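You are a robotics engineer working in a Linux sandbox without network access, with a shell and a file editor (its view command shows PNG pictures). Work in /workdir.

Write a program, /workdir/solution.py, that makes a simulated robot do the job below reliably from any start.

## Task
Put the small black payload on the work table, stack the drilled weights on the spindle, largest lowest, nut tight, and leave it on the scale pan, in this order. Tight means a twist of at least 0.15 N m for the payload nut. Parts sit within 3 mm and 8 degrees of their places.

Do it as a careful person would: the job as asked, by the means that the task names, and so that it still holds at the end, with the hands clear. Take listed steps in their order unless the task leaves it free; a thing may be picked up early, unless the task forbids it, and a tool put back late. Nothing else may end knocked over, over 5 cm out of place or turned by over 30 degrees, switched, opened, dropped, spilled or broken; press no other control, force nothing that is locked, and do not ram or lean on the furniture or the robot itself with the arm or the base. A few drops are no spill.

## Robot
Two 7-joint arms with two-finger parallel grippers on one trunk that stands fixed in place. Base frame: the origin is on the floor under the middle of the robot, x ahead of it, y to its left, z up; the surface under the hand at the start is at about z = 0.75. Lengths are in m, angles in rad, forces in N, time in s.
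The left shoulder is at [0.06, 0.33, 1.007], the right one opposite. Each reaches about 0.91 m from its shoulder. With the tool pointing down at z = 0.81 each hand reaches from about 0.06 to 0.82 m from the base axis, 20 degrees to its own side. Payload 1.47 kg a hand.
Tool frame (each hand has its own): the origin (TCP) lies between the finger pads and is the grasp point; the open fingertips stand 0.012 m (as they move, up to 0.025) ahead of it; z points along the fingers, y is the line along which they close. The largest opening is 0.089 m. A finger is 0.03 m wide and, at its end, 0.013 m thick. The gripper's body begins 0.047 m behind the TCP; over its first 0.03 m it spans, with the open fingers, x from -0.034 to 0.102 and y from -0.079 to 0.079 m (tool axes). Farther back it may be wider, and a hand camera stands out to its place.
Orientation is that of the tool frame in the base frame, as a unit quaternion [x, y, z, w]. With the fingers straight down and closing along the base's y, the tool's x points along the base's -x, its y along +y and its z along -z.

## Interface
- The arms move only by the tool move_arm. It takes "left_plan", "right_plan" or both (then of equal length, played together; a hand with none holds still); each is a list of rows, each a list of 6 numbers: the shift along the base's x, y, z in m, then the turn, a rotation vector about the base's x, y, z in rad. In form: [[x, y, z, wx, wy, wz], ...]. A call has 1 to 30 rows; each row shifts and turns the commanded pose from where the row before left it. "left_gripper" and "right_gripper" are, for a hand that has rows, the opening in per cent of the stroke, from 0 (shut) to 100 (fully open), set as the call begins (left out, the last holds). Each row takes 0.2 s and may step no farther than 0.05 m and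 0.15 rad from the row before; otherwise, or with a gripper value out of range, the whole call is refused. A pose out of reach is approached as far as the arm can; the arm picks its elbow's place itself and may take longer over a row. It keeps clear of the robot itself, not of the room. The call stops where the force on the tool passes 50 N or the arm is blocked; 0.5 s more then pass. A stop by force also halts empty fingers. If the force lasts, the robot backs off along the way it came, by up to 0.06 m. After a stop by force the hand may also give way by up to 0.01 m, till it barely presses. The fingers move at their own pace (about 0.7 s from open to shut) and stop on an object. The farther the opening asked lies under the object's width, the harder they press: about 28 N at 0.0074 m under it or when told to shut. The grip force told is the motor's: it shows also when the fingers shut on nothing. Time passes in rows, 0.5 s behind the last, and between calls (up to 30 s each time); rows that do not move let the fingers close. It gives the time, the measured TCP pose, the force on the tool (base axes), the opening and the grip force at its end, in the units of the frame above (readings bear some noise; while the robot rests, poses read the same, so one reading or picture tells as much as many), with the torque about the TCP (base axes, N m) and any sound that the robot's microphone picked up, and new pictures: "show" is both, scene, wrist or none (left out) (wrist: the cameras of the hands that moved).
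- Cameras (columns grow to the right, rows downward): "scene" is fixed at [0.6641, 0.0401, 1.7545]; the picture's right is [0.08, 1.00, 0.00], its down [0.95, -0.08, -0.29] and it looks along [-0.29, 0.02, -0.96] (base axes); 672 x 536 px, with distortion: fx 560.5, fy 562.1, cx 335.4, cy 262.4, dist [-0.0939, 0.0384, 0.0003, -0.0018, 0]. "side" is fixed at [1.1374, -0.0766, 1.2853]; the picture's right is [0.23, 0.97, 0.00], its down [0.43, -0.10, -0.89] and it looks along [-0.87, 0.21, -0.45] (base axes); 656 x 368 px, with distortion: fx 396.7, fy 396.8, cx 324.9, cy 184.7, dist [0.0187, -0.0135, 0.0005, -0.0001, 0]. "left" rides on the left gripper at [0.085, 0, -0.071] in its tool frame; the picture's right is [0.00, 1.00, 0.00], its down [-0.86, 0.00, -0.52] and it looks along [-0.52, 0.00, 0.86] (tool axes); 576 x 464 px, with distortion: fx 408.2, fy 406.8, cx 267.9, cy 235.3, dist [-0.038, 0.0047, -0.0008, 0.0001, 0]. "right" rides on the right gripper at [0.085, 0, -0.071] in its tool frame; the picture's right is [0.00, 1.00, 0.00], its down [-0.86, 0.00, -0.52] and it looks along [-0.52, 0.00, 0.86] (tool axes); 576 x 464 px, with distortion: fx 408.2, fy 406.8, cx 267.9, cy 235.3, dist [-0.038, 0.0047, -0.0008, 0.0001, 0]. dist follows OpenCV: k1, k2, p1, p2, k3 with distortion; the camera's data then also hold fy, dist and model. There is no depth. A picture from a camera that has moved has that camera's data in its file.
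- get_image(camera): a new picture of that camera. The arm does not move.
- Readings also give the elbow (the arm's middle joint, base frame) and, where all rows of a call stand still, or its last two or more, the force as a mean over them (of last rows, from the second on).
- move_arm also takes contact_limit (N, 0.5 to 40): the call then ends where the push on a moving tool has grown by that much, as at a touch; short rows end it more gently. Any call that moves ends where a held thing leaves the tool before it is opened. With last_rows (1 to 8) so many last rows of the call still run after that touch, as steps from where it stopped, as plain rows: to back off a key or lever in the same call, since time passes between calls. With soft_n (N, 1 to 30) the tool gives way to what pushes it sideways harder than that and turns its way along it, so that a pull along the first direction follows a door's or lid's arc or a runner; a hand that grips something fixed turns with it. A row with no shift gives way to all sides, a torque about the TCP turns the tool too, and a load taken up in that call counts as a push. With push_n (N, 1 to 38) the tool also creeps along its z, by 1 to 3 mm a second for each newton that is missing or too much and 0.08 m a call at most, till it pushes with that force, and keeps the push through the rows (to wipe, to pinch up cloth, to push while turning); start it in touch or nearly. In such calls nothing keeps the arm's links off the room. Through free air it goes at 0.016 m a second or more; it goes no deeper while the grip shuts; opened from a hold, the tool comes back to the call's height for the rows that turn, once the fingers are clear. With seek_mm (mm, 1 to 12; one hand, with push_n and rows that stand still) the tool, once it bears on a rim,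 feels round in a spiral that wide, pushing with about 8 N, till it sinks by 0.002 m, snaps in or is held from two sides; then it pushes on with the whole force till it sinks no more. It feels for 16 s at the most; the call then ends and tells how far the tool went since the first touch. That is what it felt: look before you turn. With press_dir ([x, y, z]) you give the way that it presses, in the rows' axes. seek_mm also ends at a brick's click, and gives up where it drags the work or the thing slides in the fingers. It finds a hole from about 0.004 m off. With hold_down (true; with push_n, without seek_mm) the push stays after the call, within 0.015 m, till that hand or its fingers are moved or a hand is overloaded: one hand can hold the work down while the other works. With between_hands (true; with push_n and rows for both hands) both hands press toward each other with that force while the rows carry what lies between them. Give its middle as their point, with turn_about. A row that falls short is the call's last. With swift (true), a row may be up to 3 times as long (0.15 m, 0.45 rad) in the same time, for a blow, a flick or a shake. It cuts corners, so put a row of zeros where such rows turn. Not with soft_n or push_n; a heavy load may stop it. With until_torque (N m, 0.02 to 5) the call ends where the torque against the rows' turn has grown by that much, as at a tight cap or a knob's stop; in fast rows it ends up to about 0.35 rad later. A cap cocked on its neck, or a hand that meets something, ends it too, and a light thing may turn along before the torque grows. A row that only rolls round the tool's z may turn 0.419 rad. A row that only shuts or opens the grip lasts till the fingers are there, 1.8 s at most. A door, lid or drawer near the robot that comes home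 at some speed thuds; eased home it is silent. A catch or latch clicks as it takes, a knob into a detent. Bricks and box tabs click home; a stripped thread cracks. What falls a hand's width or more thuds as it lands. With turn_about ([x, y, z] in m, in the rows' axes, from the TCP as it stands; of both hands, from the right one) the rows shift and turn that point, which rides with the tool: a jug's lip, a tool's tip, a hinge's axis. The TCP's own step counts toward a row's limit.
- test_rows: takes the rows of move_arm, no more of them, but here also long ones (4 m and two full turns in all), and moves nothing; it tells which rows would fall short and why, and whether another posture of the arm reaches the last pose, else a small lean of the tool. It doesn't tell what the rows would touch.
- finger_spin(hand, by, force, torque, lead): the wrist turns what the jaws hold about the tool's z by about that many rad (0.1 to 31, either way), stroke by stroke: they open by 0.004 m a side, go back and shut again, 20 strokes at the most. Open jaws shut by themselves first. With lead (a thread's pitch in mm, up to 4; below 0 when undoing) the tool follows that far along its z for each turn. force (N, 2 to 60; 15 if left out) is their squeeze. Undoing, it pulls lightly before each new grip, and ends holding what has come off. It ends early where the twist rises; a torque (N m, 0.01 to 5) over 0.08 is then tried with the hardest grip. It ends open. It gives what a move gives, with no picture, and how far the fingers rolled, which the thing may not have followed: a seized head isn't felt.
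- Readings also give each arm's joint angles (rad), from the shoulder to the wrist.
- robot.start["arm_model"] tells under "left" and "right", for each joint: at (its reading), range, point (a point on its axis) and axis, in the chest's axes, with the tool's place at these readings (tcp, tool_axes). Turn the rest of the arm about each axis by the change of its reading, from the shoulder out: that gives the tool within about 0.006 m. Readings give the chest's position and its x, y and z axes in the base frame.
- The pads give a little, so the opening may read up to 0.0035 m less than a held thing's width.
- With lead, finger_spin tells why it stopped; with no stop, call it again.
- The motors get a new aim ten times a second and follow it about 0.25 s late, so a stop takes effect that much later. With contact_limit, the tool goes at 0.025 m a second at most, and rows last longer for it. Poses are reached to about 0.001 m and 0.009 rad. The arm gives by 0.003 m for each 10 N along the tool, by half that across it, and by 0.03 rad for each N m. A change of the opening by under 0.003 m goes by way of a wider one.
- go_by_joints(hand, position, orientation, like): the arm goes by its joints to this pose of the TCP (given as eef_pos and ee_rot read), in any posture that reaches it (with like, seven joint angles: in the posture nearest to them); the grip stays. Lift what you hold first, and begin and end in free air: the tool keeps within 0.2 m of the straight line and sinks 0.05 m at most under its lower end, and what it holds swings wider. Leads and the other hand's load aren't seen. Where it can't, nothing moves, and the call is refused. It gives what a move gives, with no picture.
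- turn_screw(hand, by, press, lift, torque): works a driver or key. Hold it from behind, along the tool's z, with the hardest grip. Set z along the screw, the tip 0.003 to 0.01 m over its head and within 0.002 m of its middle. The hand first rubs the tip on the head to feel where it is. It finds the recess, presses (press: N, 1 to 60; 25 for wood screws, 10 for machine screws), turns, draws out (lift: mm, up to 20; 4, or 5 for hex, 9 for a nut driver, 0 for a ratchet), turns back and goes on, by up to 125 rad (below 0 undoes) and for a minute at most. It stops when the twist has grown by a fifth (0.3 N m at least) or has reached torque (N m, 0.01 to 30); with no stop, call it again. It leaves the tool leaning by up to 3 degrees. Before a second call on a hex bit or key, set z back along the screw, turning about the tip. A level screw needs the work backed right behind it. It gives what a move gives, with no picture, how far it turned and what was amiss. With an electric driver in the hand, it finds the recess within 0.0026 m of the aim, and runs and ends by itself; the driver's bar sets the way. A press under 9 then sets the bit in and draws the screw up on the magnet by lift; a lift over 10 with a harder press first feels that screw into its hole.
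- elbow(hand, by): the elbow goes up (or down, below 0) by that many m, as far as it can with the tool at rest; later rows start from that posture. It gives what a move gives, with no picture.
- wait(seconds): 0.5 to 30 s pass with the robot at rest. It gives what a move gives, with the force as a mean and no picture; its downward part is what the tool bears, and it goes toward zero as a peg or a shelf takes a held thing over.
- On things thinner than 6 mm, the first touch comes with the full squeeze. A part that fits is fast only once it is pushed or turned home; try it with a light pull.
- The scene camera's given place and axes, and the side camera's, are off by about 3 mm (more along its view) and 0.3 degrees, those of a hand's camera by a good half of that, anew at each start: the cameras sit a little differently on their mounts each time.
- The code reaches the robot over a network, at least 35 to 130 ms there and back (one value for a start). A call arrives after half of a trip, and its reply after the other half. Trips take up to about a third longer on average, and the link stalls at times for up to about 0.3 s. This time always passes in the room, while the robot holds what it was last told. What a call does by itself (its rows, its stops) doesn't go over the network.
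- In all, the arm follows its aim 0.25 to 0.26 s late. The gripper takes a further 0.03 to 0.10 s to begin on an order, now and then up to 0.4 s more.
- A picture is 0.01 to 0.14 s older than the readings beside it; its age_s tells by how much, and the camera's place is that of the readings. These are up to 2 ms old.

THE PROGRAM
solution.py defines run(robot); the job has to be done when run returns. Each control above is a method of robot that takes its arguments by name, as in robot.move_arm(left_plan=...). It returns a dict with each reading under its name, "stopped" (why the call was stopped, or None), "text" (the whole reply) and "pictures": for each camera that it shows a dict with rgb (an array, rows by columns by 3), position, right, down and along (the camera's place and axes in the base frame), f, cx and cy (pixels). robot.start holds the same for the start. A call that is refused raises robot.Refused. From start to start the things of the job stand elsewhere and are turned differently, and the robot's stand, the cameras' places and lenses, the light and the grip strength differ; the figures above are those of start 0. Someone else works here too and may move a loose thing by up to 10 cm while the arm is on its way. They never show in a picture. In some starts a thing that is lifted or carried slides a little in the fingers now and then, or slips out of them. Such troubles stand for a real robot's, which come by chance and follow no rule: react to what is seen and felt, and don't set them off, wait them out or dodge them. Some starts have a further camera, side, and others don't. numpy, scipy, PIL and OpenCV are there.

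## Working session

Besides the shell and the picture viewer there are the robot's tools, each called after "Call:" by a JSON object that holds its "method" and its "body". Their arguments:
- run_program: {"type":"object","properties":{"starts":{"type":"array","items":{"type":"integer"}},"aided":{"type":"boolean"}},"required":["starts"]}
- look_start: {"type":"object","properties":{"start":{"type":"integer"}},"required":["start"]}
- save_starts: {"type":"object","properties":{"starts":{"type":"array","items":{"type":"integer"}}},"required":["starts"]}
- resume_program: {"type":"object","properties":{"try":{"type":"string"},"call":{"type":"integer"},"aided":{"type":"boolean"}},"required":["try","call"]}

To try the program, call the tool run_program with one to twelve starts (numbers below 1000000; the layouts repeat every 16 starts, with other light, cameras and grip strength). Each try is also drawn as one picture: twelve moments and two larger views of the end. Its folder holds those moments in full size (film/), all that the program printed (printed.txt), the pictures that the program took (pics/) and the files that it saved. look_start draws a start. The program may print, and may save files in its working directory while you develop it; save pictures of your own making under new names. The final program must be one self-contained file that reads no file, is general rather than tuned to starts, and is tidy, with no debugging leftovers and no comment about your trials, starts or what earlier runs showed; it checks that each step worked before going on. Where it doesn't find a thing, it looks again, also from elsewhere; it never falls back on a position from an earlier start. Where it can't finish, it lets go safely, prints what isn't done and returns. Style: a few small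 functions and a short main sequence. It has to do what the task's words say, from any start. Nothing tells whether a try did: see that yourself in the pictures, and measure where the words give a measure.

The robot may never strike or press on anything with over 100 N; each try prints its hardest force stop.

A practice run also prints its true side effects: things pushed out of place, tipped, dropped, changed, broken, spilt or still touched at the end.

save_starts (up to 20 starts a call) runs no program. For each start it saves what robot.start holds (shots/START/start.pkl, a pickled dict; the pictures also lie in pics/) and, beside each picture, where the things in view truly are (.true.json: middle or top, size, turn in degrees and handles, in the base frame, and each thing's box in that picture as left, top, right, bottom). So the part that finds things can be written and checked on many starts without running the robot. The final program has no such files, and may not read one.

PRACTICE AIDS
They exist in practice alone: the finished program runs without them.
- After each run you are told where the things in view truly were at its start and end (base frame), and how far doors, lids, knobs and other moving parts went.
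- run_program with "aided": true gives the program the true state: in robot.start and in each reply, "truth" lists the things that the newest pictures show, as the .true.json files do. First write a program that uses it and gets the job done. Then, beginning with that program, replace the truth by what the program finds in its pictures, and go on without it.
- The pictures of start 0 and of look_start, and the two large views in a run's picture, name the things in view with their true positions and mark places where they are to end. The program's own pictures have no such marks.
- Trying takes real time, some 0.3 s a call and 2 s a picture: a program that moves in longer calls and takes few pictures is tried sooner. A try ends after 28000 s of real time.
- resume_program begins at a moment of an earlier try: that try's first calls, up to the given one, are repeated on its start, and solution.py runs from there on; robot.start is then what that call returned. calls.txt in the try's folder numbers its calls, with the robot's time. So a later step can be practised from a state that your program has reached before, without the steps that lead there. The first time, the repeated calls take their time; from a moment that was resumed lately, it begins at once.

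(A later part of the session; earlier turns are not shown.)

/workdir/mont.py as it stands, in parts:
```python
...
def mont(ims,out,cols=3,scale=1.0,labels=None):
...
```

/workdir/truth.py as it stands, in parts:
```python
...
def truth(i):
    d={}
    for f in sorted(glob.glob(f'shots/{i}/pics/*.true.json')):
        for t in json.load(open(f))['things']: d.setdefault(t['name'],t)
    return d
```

```bash
cd /workdir && ls && cat base.py && cat kin.py && cat mont.py truth.py
```

```text
base.py
kin.py
mont.py
pics
runs
shots
solution.py
start0
truth.py
viz
import numpy as np, cv2, pickle
from scipy.spatial.transform import Rotation as Rot
DOWN = np.diag([-1.0, 1.0, -1.0])
def down(yaw=0.0, tilt=0.0):
    return Rot.from_euler('z', yaw).as_matrix() @ DOWN @ Rot.from_euler('y', tilt).as_matrix()
class Arm:
    def __init__(s, robot, side):
        s.robot, s.side = robot, side; s.note(robot.start)
    def note(s, r):
        s.r = r
        if s.side+'_eef_pos' in r:
            s.pos = np.array(r[s.side+'_eef_pos']); s.R = Rot.from_quat(r[s.side+'_ee_rot']).as_matrix()
            s.width = r[s.side+'_gripper_width']; s.F=np.array(r[s.side+'_ft_force']); s.T=np.array(r[s.side+'_wrist_torque'])
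        return r
    def rows(s, rows, width=None, **kw):
        kw[s.side+'_plan'] = [[float(v) for v in r] for r in rows]
        if width is not None: kw[s.side+'_gripper'] = float(np.clip(width/0.0889*100, 0, 100))
        return s.note(s.robot.move_arm(**kw))
    def go(s, pos=None, R=None, width=None, step=0.04, **kw):
        d = np.zeros(3) if pos is None else np.array(pos)-s.pos
        w = np.zeros(3) if R is None else Rot.from_matrix(R @ s.R.T).as_rotvec()
        n = int(max(1, np.ceil(np.linalg.norm(d)/step), np.ceil(np.linalg.norm(w)/0.14)))
        n = min(n,30)
        return s.rows([np.r_[d, w]/n]*n, width, **kw)
    def look(s):
        return s.robot.get_image(camera=s.side)['pictures'][s.side]
    def p(s, tag=''):
        print(tag, s.side, 't', s.r.get('time'), s.pos.round(4), 'w', s.width, 'F', s.F, 'T', s.T, 'g', s.r.get(s.side+'_grip_force'), 'stopped', s.r['stopped'])
def T(r):
    t=r['truth']
    if isinstance(t,dict): t=t.get('things',t)
    return {x['name']:x for x in t}
def tip(w):
    y=0.035465-(0.0889-w)/2
    return 0.012+np.sqrt(0.055**2-y*y)-0.042039
def fine(A,pos,R=None,tol=0.0004,n=6,**kw):
    A.go(pos,R,**kw)
    for i in range(n):
        if np.linalg.norm((A.pos-pos)[:2])<tol: break
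        A.go(pos,R)
def tr(robot,cam='left'):
    tt=T(robot.get_image(camera=cam)); print('   ',{k.split()[0][:5]+k.split()[1][:3]:(v.get('centre'),v.get('yaw'),v.get('tilt')) for k,v in tt.items() if 'nut' in k or 'spindle' in k or 'drilled' in k})
def extra(r):
    print('   ',{k:v for k,v in r.items() if k not in('text','truth','pictures','time') and not k.startswith(('left_e','right_','left_j','chest','left_ft','left_w','left_g'))})
import numpy as np, pickle
from scipy.spatial.transform import Rotation as Rot
from scipy.optimize import least_squares
S=pickle.load(open('shots/0/start.pkl','rb')); M=S['arm_model']; C=np.array(S['chest position'])
def fk(side,q,pts=False):
    m=M[side]; R=np.eye(3); t=np.zeros(3); P=[]
    for a,p,ax,qi in zip(m['at'],m['point'],m['axis'],q):
        p=np.array(p); P.append(R@p+t+C)
        r=Rot.from_rotvec(np.array(ax)*(qi-a)).as_matrix()
        t=t+R@(p-r@p); R=R@r
    out=R@np.array(m['tcp'])+t+C, R@np.array(m['tool_axes']).T
    return out+(np.array(P),) if pts else out
def ik(side,p,R,q0):
    lo,hi=np.array(M[side]['range']).T
    def f(q):
        a,b=fk(side,q); return np.r_[a-p,0.3*Rot.from_matrix(b@R.T).as_rotvec(),0.002*(q-q0)]
    s=least_squares(f,np.clip(q0,lo+1e-3,hi-1e-3),bounds=(lo,hi)); return s.x,np.linalg.norm(s.fun[:6])
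import sys,cv2,numpy as np
def mont(ims,out,cols=3,scale=1.0,labels=None):
    ims=[cv2.imread(i) if isinstance(i,str) else i for i in ims]
    h=max(i.shape[0] for i in ims); w=max(i.shape[1] for i in ims)
    rows=(len(ims)+cols-1)//cols
    M=np.zeros((rows*h,cols*w,3),np.uint8)
    for k,i in enumerate(ims):
        i=i.copy()
        if labels: cv2.putText(i,str(labels[k]),(4,16),0,0.5,(0,255,0),1)
        M[k//cols*h:k//cols*h+i.shape[0],k%cols*w:k%cols*w+i.shape[1]]=i
    if scale!=1: M=cv2.resize(M,None,fx=scale,fy=scale,interpolation=cv2.INTER_AREA if scale<1 else cv2.INTER_CUBIC)
    cv2.imwrite(out,M)
if __name__=='__main__':
    mont(sys.argv[4:],sys.argv[1],int(sys.argv[2]),float(sys.argv[3]),[f.split('/')[-1] for f in sys.argv[4:]])
import json,glob
def truth(i):
    d={}
    for f in sorted(glob.glob(f'shots/{i}/pics/*.true.json')):
        for t in json.load(open(f))['things']: d.setdefault(t['name'],t)
    return d
```

```bash
cd /workdir && cat solution.py; ls runs; ls runs/012_start1; ls shots/0 shots/0/pics; cat shots/0/pics/*scene*.true.json | head -c 5000
```

```text
import numpy as np, cv2, pickle
from scipy.spatial.transform import Rotation as Rot
DOWN = np.diag([-1.0, 1.0, -1.0])
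def down(yaw=0.0, tilt=0.0):
    return Rot.from_euler('z', yaw).as_matrix() @ DOWN @ Rot.from_euler('y', tilt).as_matrix()
class Arm:
    def __init__(s, robot, side):
        s.robot, s.side = robot, side; s.note(robot.start)
    def note(s, r):
        s.r = r
        if s.side+'_eef_pos' in r:
            s.pos = np.array(r[s.side+'_eef_pos']); s.R = Rot.from_quat(r[s.side+'_ee_rot']).as_matrix()
            s.width = r[s.side+'_gripper_width']; s.F=np.array(r[s.side+'_ft_force']); s.T=np.array(r[s.side+'_wrist_torque'])
        return r
    def rows(s, rows, width=None, **kw):
        kw[s.side+'_plan'] = [[float(v) for v in r] for r in rows]
        if width is not None: kw[s.side+'_gripper'] = float(np.clip(width/0.0889*100, 0, 100))
        return s.note(s.robot.move_arm(**kw))
    def go(s, pos=None, R=None, width=None, step=0.04, **kw):
        d = np.zeros(3) if pos is None else np.array(pos)-s.pos
        w = np.zeros(3) if R is None else Rot.from_matrix(R @ s.R.T).as_rotvec()
        n = int(max(1, np.ceil(np.linalg.norm(d)/step), np.ceil(np.linalg.norm(w)/0.14)))
        n = min(n,30)
        return s.rows([np.r_[d, w]/n]*n, width, **kw)
    def look(s):
        return s.robot.get_image(camera=s.side)['pictures'][s.side]
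    def p(s, tag=''):
        print(tag, s.side, 't', s.r.get('time'), s.pos.round(4), 'w', s.width, 'F', s.F, 'T', s.T, 'g', s.r.get(s.side+'_grip_force'), 'stopped', s.r['stopped'])
def T(r):
    t=r['truth']
    if isinstance(t,dict): t=t.get('things',t)
    return {x['name']:x for x in t}
def tip(w):
    y=0.035465-(0.0889-w)/2
    return 0.012+np.sqrt(0.055**2-y*y)-0.042039
def fine(A,pos,R=None,tol=0.0004,n=6,**kw):
    A.go(pos,R,**kw)
    for i in range(n):
        if np.linalg.norm((A.pos-pos)[:2])<tol: break
        A.go(pos,R)
def tr(robot,cam='left'):
    tt=T(robot.get_image(camera=cam)); print('   ',{k.split()[0][:5]+k.split()[1][:3]:(v.get('centre'),v.get('yaw'),v.get('tilt')) for k,v in tt.items() if 'nut' in k or 'spindle' in k or 'drilled' in k})
def extra(r):
    print('   ',{k:v for k,v in r.items() if k not in('text','truth','pictures','time') and not k.startswith(('left_e','right_','left_j','chest','left_ft','left_w','left_g'))})
def run(robot):
    L=Arm(robot,'left'); R=Arm(robot,'right')
    def rep(tag,A=L):
        r=A.r; print(tag,r['time'],A.pos,r[A.side+'_joint angles'],r[A.side+'_elbow'],r['stopped'],[ (k,v) for k,v in r.items() if k not in('text','truth','pictures','time','stopped') and not k.startswith(('left_','right_','chest')) and 'allow' not in k])
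    R.go([0.22,-0.36,1.2]); rep('R',R)
    print(robot.test_rows(left_plan=[[-0.09,0.12,0.01,0,0.26,0]])['text'])
    L.go([0.27,0.27,1.17],down(0,0.26)); rep('s0')
    L.go([0.27,0.0,1.15],down(0,0.26)); rep('s1')
    L.go([0.45,0.0,1.0],down(0,0)); rep('mid')
    L.note(robot.elbow(hand='left',by=0.1)); rep('elbow up')
    L.go([0.3,0.2,0.95],down(0,0)); rep('near')
    L.go([0.27,0.3,0.95],down(0,0)); rep('near2')
    L.go([0.66,0.18,1.0],down(0,0)); rep('far')
    L.go([0.3,-0.06,0.95],down(0,0)); rep('near3')
    L.go([0.62,-0.06,0.95],down(0,0)); rep('far2')
    L.go([0.4,0.1,0.95],down(0,0)); rep('mid')
    L.note(robot.go_by_joints(hand='left',position=[0.4,0.1,1.0],orientation=[0,1,0,0],like=[0.6,0,0,1.9,0,1.3,-2.5])); rep('joints')
002_start0
003_start0
004_start0
005_start0
006_start0
007_start0
008_start0
009_start0
010_start0
011_start0
012_start1
012_start13
012_start3
012_start5
012_start8
012_start9
013_start1
calls.txt
film
film.png
log.pkl
pics
printed.txt
solution.py
shots/0:
pics
start.pkl

shots/0/pics:
000_left.json
000_left.png
000_left.true.json
000_right.json
000_right.png
000_right.true.json
000_scene.json
000_scene.png
000_scene.true.json
000_side.json
000_side.png
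000_side.true.json
{"time_s": 0.0, "things": [{"name": "small black payload", "centre": [0.493, 0.222, 0.875], "size": [0.054, 0.046, 0.036], "yaw": 9.0, "tilt": 0, "foot_top_z": [0.857, 0.893], "box": [423, 297, 456, 329]}, {"name": "work table", "top": [0.657, -0.15, 0.75], "size": [0.894, 1.28], "yaw": 0.0}, {"name": "scale pan", "top": [0.496, 0.227, 0.857], "size": [0.096, 0.18], "yaw": 1.0}, {"name": "payload spindle", "centre": [0.253, 0.024, 0.785], "size": [0.044, 0.044, 0.07], "yaw": -87.0, "tilt": 0, "foot_top_z": [0.75, 0.82], "box": [296, 197, 319, 224]}, {"name": "large drilled weight", "centre": [0.364, -0.011, 0.76], "size": [0.054, 0.046, 0.021], "yaw": -25.0, "tilt": 0, "foot_top_z": [0.75, 0.771], "box": [279, 253, 307, 280]}, {"name": "medium drilled weight", "centre": [0.614, 0.081, 0.758], "size": [0.04, 0.034, 0.017], "yaw": 144.0, "tilt": 0, "foot_top_z": [0.75, 0.767], "box": [345, 393, 367, 413]}, {"name": "small drilled weight", "centre": [0.477, 0.005, 0.756], "size": [0.032, 0.027, 0.013], "yaw": -152.0, "tilt": 0, "foot_top_z": [0.75, 0.763], "box": [297, 320, 315, 336]}, {"name": "payload nut", "centre": [0.619, -0.069, 0.757], "size": [0.026, 0.026, 0.014], "yaw": 48.0, "tilt": 0, "foot_top_z": [0.75, 0.764], "box": [261, 405, 276, 421]}, {"name": "two kilo iron weight", "centre": [0.382, 0.218, 0.879], "size": [0.129, 0.112, 0.044], "yaw": 37.0, "tilt": 0, "foot_top_z": [0.857, 0.901], "box": [392, 207, 468, 280]}, {"name": "steel scale pan", "centre": [0.44, 0.226, 0.851], "size": [0.214, 0.192, 0.013], "yaw": 1.0, "tilt": 0, "foot_top_z": [0.844, 0.857], "box": [369, 219, 504, 356]}, {"name": "scale power switch", "centre": [0.324, 0.187, 0.805], "handles": [[0.321, 0.187, 0.805]], "moves": "turns", "axis": [0.0, 0.0, -1.0], "pivot": [0.325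, 0.186, 0.805], "now": 12.0, "shut_open": [-12.0, 12.0]}, {"name": "bench scale", "centre": [0.441, 0.199, 0.802], "size": [0.233, 0.289, 0.104], "yaw": 1.0, "tilt": 0, "foot_top_z": [0.75, 0.854], "box": [326, 223, 505, 371]}, {"name": "zero key", "centre": [0.488, 0.096, 0.821], "handles": [[0.488, 0.095, 0.822]], "moves": "slides", "axis": [-0.02, 0.63, -0.78], "now": -0.0, "shut_open": [0.0, 0.001], "box": [356, 320, 361, 327]}, {"name": "tare key", "centre": [0.506, 0.096, 0.821], "handles": [[0.506, 0.096, 0.822]], "moves": "slides", "axis": [-0.02, 0.63, -0.78], "now": -0.0, "shut_open": [0.0, 0.001], "box": [357, 330, 363, 337]}, {"name": "pieces key", "centre": [0.483, 0.081, 0.809], "handles": [[0.483, 0.08, 0.81]], "moves": "slides", "axis": [-0.02, 0.63, -0.78], "now": -0.0, "shut_open": [0.0, 0.001], "box": [347, 319, 353, 326]}, {"name": "unit key", "centre": [0.524, 0.097, 0.821], "handles": [[0.524, 0.096, 0.822]], "moves": "slides", "axis": [-0.02, 0.63, -0.78], "now": -0.0, "shut_open": [0.0, 0.001], "box": [359, 341, 365, 348]}]}
```

View /workdir/start0/pics/000_scene.png

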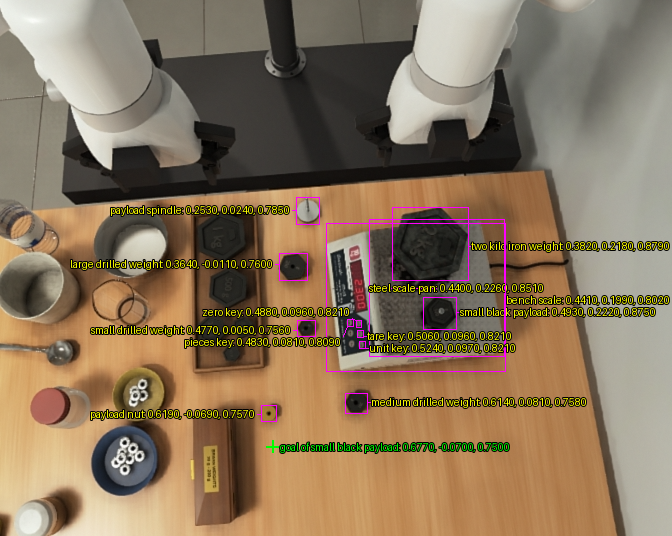

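```bash
cd /workdir && python3 -c "
from mont import mont
mont([f'shots/{i}/pics/000_scene.png' for i in range(0,8)],'viz/sc_a.png',4,0.75,list(range(8)))
mont([f'shots/{i}/pics/000_scene.png' for i in range(8,16)],'viz/sc_b.png',4,0.75,list(range(8,16)))
import pickle,numpy as np
from truth import truth
for i in range(16):
    S=pickle.load(open(f'shots/{i}/start.pkl','rb'))
    t=truth(i)
    g=lambda n:np.round(t[n].get('centre',t[n].get('top'))[:2],3).tolist() if n in t else None
    tb=t['work table']
    print(i,'sc',g('bench scale'),t['bench scale']['yaw'],'pay',g('small black payload'),'sp',g('payload spindle'),'L',g('large drilled weight'),'M',g('medium drilled weight'),'S',g('small drilled weight'),'N',g('payload nut'),'tbl',tb['top'][:2],tb['size'],tb['yaw'],list(S['pictures']))
"
```

```text
0 sc [0.441, 0.199] 1.0 pay [0.493, 0.222] sp [0.253, 0.024] L [0.364, -0.011] M [0.614, 0.081] S [0.477, 0.005] N [0.619, -0.069] tbl [0.657, -0.15] [0.894, 1.28] 0.0 ['scene', 'right', 'left', 'side']Traceback (most recent call last):
  File "<string>", line 11, in <module>
    tb=t['work table']
       ~^^^^^^^^^^^^^^
KeyError: 'work table'
```

```bash
cd /workdir && python3 -c "
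import pickle,numpy as np
from truth import truth
for i in range(16):
    S=pickle.load(open(f'shots/{i}/start.pkl','rb'))
    t=truth(i)
    g=lambda n:np.round(t[n].get('centre',t[n].get('top'))[:2],3).tolist() if n in t else None
    print(i,'sc',g('bench scale'),t['bench scale']['yaw'],'pay',g('small black payload'),'sp',g('payload spindle'),'L',g('large drilled weight'),'M',g('medium drilled weight'),'S',g('small drilled weight'),'N',g('payload nut'),'side' in S['pictures'], np.round(S['left_eef_pos'],2),np.round(S['right_eef_pos'],2), np.round(S['pictures']['scene']['position'],2))
print(S.keys()); print(S['pictures']['scene'].keys()); print(S['arm_model'])
"
```

```text
0 sc [0.441, 0.199] 1.0 pay [0.493, 0.222] sp [0.253, 0.024] L [0.364, -0.011] M [0.614, 0.081] S [0.477, 0.005] N [0.619, -0.069] True [0.35 0.18 1.16] [ 0.37 -0.12  1.19] [0.66 0.04 1.75]
1 sc [0.611, 0.155] 5.0 pay [0.662, 0.182] sp [0.415, 0.111] L [0.42, -0.033] M [0.511, -0.038] S [0.725, -0.133] N [0.613, -0.087] True [0.36 0.15 1.16] [ 0.37 -0.12  1.19] [0.67 0.27 2.17]
2 sc [0.54, 0.193] 4.0 pay [0.59, 0.218] sp [0.553, -0.05] L [0.452, -0.011] M [0.721, 0.062] S [0.727, -0.103] N [0.381, -0.034] True [0.44 0.26 1.09] [ 0.35 -0.17  1.12] [0.8  0.12 1.76]Traceback (most recent call last):
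  File "<string>", line 8, in <module>
    print(i,'sc',g('bench scale'),t['bench scale']['yaw'],'pay',g('small black payload'),'sp',g('payload spindle'),'L',g('large drilled weight'),'M',g('medium drilled weight'),'S',g('small drilled weight'),'N',g('payload nut'),'side' in S['pictures'], np.round(S['left_eef_pos'],2),np.round(S['right_eef_pos'],2), np.round(S['pictures']['scene']['position'],2))
                                  ~^^^^^^^^^^^^^^^
KeyError: 'bench scale'
```

View /workdir/viz/sc_a.png

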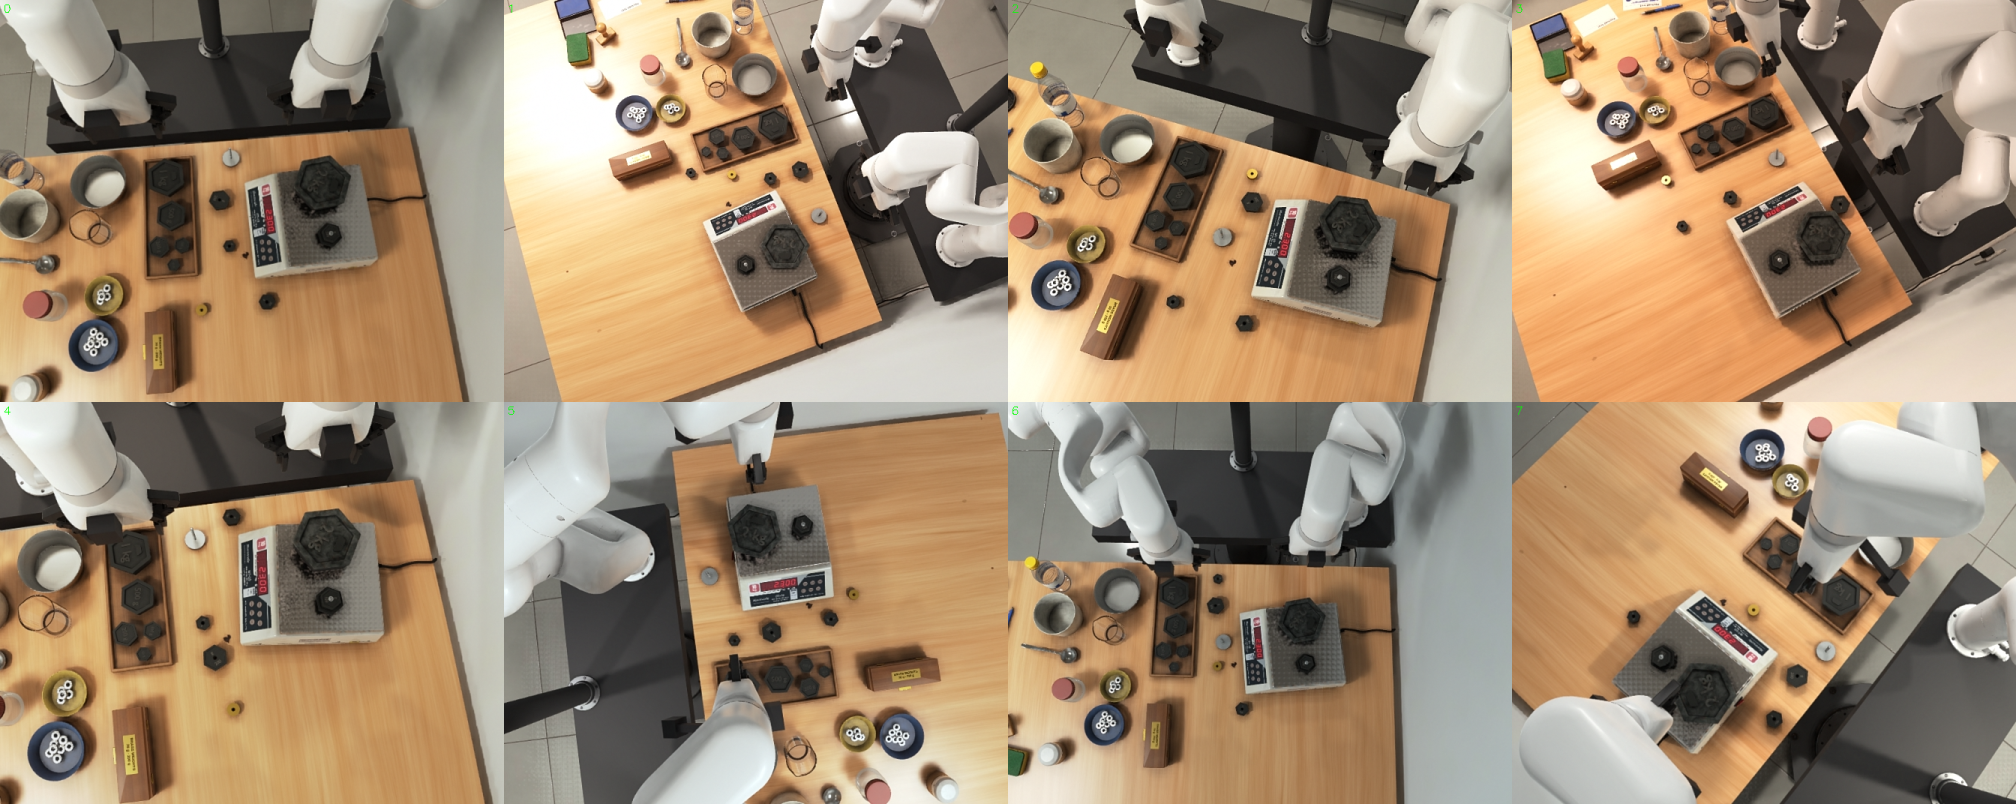

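View /workdir/viz/sc_b.png

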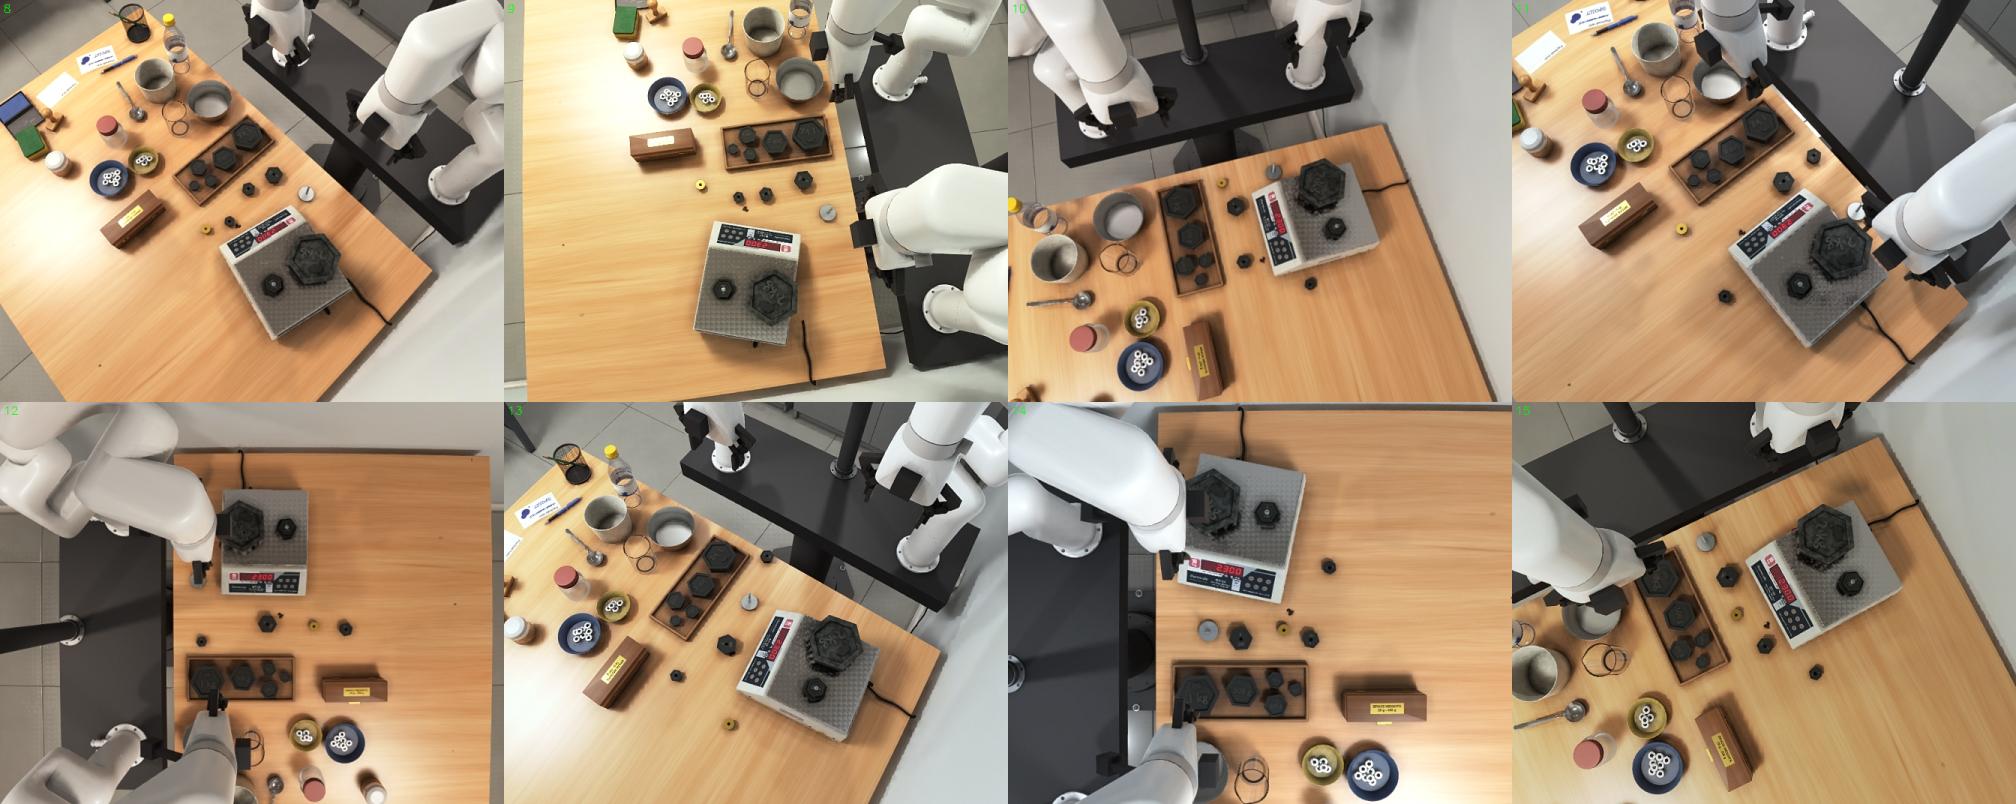

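```bash
cd /workdir && python3 -c "
import pickle,numpy as np
from truth import truth
for i in range(16):
    S=pickle.load(open(f'shots/{i}/start.pkl','rb'))
    t=truth(i)
    g=lambda n:np.round(t[n].get('centre',t[n].get('top'))[:2],3).tolist() if n in t else None
    print(i,'sc',g('steel scale pan'),t.get('steel scale pan',{}).get('yaw'),'pay',g('small black payload'),'sp',g('payload spindle'),'L',g('large drilled weight'),'M',g('medium drilled weight'),'S',g('small drilled weight'),'N',g('payload nut'), np.round(S['left_eef_pos'],2),np.round(S['right_eef_pos'],2), np.round(S['pictures']['scene']['position'],2), np.round(S['left_joint angles'],1))
print(S.keys()); print(S['pictures']['scene'].keys()); print(S['arm_model'])
"
```

```text
0 sc [0.44, 0.226] 1.0 pay [0.493, 0.222] sp [0.253, 0.024] L [0.364, -0.011] M [0.614, 0.081] S [0.477, 0.005] N [0.619, -0.069] [0.35 0.18 1.16] [ 0.37 -0.12  1.19] [0.66 0.04 1.75] [ 0.9 -0.5 -0.3  1.9 -0.1  1.7 -2.5]
1 sc [0.609, 0.182] 5.0 pay [0.662, 0.182] sp [0.415, 0.111] L [0.42, -0.033] M [0.511, -0.038] S [0.725, -0.133] N [0.613, -0.087] [0.36 0.15 1.16] [ 0.37 -0.12  1.19] [0.67 0.27 2.17] [ 0.4 -0.4  0.1  1.9  0.   1.7 -2.6]
2 sc [0.538, 0.219] 4.0 pay [0.59, 0.218] sp [0.553, -0.05] L [0.452, -0.011] M [0.721, 0.062] S [0.727, -0.103] N [0.381, -0.034] [0.44 0.26 1.09] [ 0.35 -0.17  1.12] [0.8  0.12 1.76] [ 0.3 -0.3 -0.1  2.  -0.   1.4 -2.9]
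3 sc [0.46, 0.27] 1.0 pay [0.512, 0.266] sp [0.376, -0.003] L [0.289, 0.192] M [0.538, 0.043] S [0.684, 0.056] N [0.672, -0.08] [0.34 0.2  1.19] [ 0.38 -0.1   1.1 ] [0.61 0.39 1.79] [ 0.7 -0.5 -0.2  1.8 -0.1  1.8 -2.6]
4 sc [0.425, 0.248] -6.0 pay [0.477, 0.238] sp [0.281, -0.001] L [0.538, 0.013] M [0.243, 0.083] S [0.464, -0.004] N [0.643, 0.036] [0.33 0.21 1.15] [ 0.39 -0.07  1.11] [0.66 0.07 1.74] [ 0.6 -0.6 -0.1  2.  -0.1  1.7 -2.6]
5 sc [0.443, 0.321] 1.0 pay [0.495, 0.317] sp [0.259, 0.249] L [0.395, 0.087] M [0.548, 0.099] S [0.3, 0.079] N [0.616, 0.152] [0.39 0.38 1.17] [ 0.32 -0.02  1.15] [0.35 0.08 1.81] [-1.  -0.5  0.5  1.8  0.3  1.8  2.7]
6 sc [0.503, 0.186] 6.0 pay [0.555, 0.187] sp [0.486, -0.041] L [0.383, -0.067] M [0.675, 0.019] S [0.3, -0.064] N [0.557, -0.056] [0.35 0.17 1.17] [ 0.37 -0.12  1.14] [0.69 0.07 2.17] [ 0.3 -0.4  0.1  1.9  0.1  1.7 -2.7]
7 sc [0.488, 0.177] 0.0 pay [0.54, 0.173] sp [0.298, -0.07] L [0.313, 0.016] M [0.293, 0.119] S [0.684, 0.15] N [0.483, -0.037] [0.42 0.26 1.17] [ 0.38 -0.09  1.19] [0.31 0.15 1.84] [ 0.3 -0.3 -0.1  1.8 -0.   1.7 -2.9]
8 sc [0.607, 0.197] -12.0 pay [0.657, 0.182] sp [0.396, 0.058] L [0.425, -0.045] M [0.506, -0.065] S [0.61, -0.031] N [0.671, -0.06] [0.37 0.14 1.14] [ 0.37 -0.13  1.15] [0.76 0.23 1.77] [ 0.5 -0.4  0.1  1.9  0.   1.6 -2.6]
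9 sc None None pay [0.625, 0.194] sp [0.332, 0.033] L [0.384, -0.064] M [0.49, -0.039] S [0.565, -0.042] N [0.663, -0.09] [0.36 0.15 1.19] [ 0.35 -0.17  1.13] [0.55 0.19 1.8 ] [ 0.5 -0.3  0.   1.7  0.   1.7 -2.6]
10 sc [0.538, 0.227] 0.0 pay [0.59, 0.223] sp [0.369, 0.135] L [0.444, 0.007] M [0.595, -0.008] S [0.695, 0.142] N [0.365, -0.014] [0.33 0.22 1.18] [ 0.37 -0.13  1.15] [ 0.75 -0.01  1.75] [ 0.5 -0.6 -0.1  1.9 -0.   1.8 -2.7]
11 sc [0.438, 0.227] 0.0 pay [0.49, 0.223] sp [0.259, 0.174] L [0.348, 0.01] M [0.248, 0.005] S [0.62, 0.133] N [0.604, -0.051] [0.37 0.28 1.09] [ 0.38 -0.1   1.13] [0.6  0.25 1.76] [ 0.5 -0.6 -0.2  2.2 -0.1  1.5 -2.8]
12 sc [0.455, 0.268] -1.0 pay [0.508, 0.263] sp [0.27, 0.14] L [0.463, 0.019] M [0.681, 0.003] S [0.281, -0.03] N [0.592, 0.011] [0.34 0.2  1.14] [ 0.37 -0.13  1.19] [0.43 0.09 1.84] [ 0.7 -0.5 -0.2  2.  -0.1  1.7 -2.6]
13 sc [0.543, 0.262] 6.0 pay [0.595, 0.263] sp [0.461, 0.004] L [0.592, 0.021] M [0.319, -0.03] S [0.726, -0.041] N [0.75, 0.135] [0.32 0.22 1.19] [ 0.37 -0.12  1.16] [0.8  0.24 1.74] [ 0.6 -0.6 -0.1  1.9 -0.1  1.8 -2.7]
14 sc [0.451, 0.348] -12.0 pay [0.502, 0.333] sp [0.37, 0.1] L [0.442, 0.083] M [0.595, 0.081] S [0.637, 0.238] N [0.536, 0.102] [0.38 0.27 1.12] [ 0.39 -0.06  1.09] [0.51 0.14 1.78] [ 1.3 -0.7 -0.7  2.  -0.4  1.7 -2.5]
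15 sc [0.455, 0.283] 2.0 pay [0.508, 0.28] sp [0.261, 0.047] L [0.362, 0.057] M [0.541, 0.066] S [0.647, 0.141] N [0.448, 0.037] [0.31 0.24 1.15] [ 0.38 -0.09  1.15] [0.58 0.05 1.77] [ 0.9 -0.7 -0.3  2.1 -0.2  1.7 -2.5]
dict_keys(['stopped', 'text', 'time', 'left_eef_pos', 'left_ee_rot', 'left_ft_force', 'left_wrist_torque', 'left_gripper_width', 'left_grip_force', 'left_joint angles', 'left_elbow', 'right_eef_pos', 'right_ee_rot', 'right_ft_force', 'right_wrist_torque', 'right_gripper_width', 'right_grip_force', 'right_joint angles', 'right_elbow', 'chest position', 'chest axes', 'pictures', 'arm_model'])
dict_keys(['position', 'right', 'down', 'along', 'f', 'cx', 'cy', 'fy', 'dist', 'model', 'age_s', 'rgb'])
{'left': {'at': [0.87493, -0.69447, -0.29531, 2.06368, -0.19042, 1.7476, -2.5302], 'range': [[-3.05433, 3.05433], [-2.02458, 2.05949], [-3.05433, 3.05433], [-0.05236, 3.15905], [-3.05433, 3.05433], [-1.65806, 3.10669], [-3.05433, 3.05433]], 'point': [[0.06, 0.33, 0.0], [0.06, 0.33, 0.0], [-0.0602, 0.4739, 0.2251], [-0.0238, 0.4541, 0.2573], [0.2498, 0.2803, 0.3924], [0.2498, 0.2803, 0.3924], [0.312, 0.2366, 0.2954]], 'axis': [[0.0, 0.0, -1.0], [0.7674, 0.6411, 0.0], [0.4103, -0.4912, -0.7684], [0.5909, 0.785, -0.1863], [-0.8061, 0.565, -0.1759], [0.574, 0.8189, 0.0], [0.0, 0.0, 1.0]], 'slides': [False, False, False, False, False, False, False], 'tcp': [0.312, 0.2366, 0.1456], 'tool_axes': [[-1.0, -0.0001, 0.0], [0.0, 1.0, 0.0], [0.0, 0.0, -1.0]]}, 'right': {'at': [0.7744, -0.22044, -0.10751, 1.7558, -0.02339, 1.60483, -2.47278], 'range': [[-3.05433, 3.05433], [-2.02458, 2.05949], [-3.05433, 3.05433], [-0.05236, 3.15905], [-3.05433, 3.05433], [-1.65806, 3.10669], [-3.05433, 3.05433]], 'point': [[0.06, -0.33, 0.0], [0.06, -0.33, 0.0], [0.0142, -0.3748, 0.2859], [0.0546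, -0.3432, 0.2973], [0.3222, -0.134, 0.3864], [0.3222, -0.134, 0.3864], [0.3818, -0.0869, 0.2894]], 'axis': [[0.0, 0.0, 1.0], [-0.6993, 0.7148, 0.0], [-0.1562, -0.1529, 0.9758], [-0.6204, 0.7839, 0.0235], [0.7842, 0.6196, 0.0341], [-0.62, 0.7846, 0.0], [0.0, 0.0, -1.0]], 'slides': [False, False, False, False, False, False, False], 'tcp': [0.3818, -0.0869, 0.1396], 'tool_axes': [[-1.0, 0.0001, 0.0], [0.0001, 1.0, 0.0], [0.0, 0.0, -1.0]]}}
```

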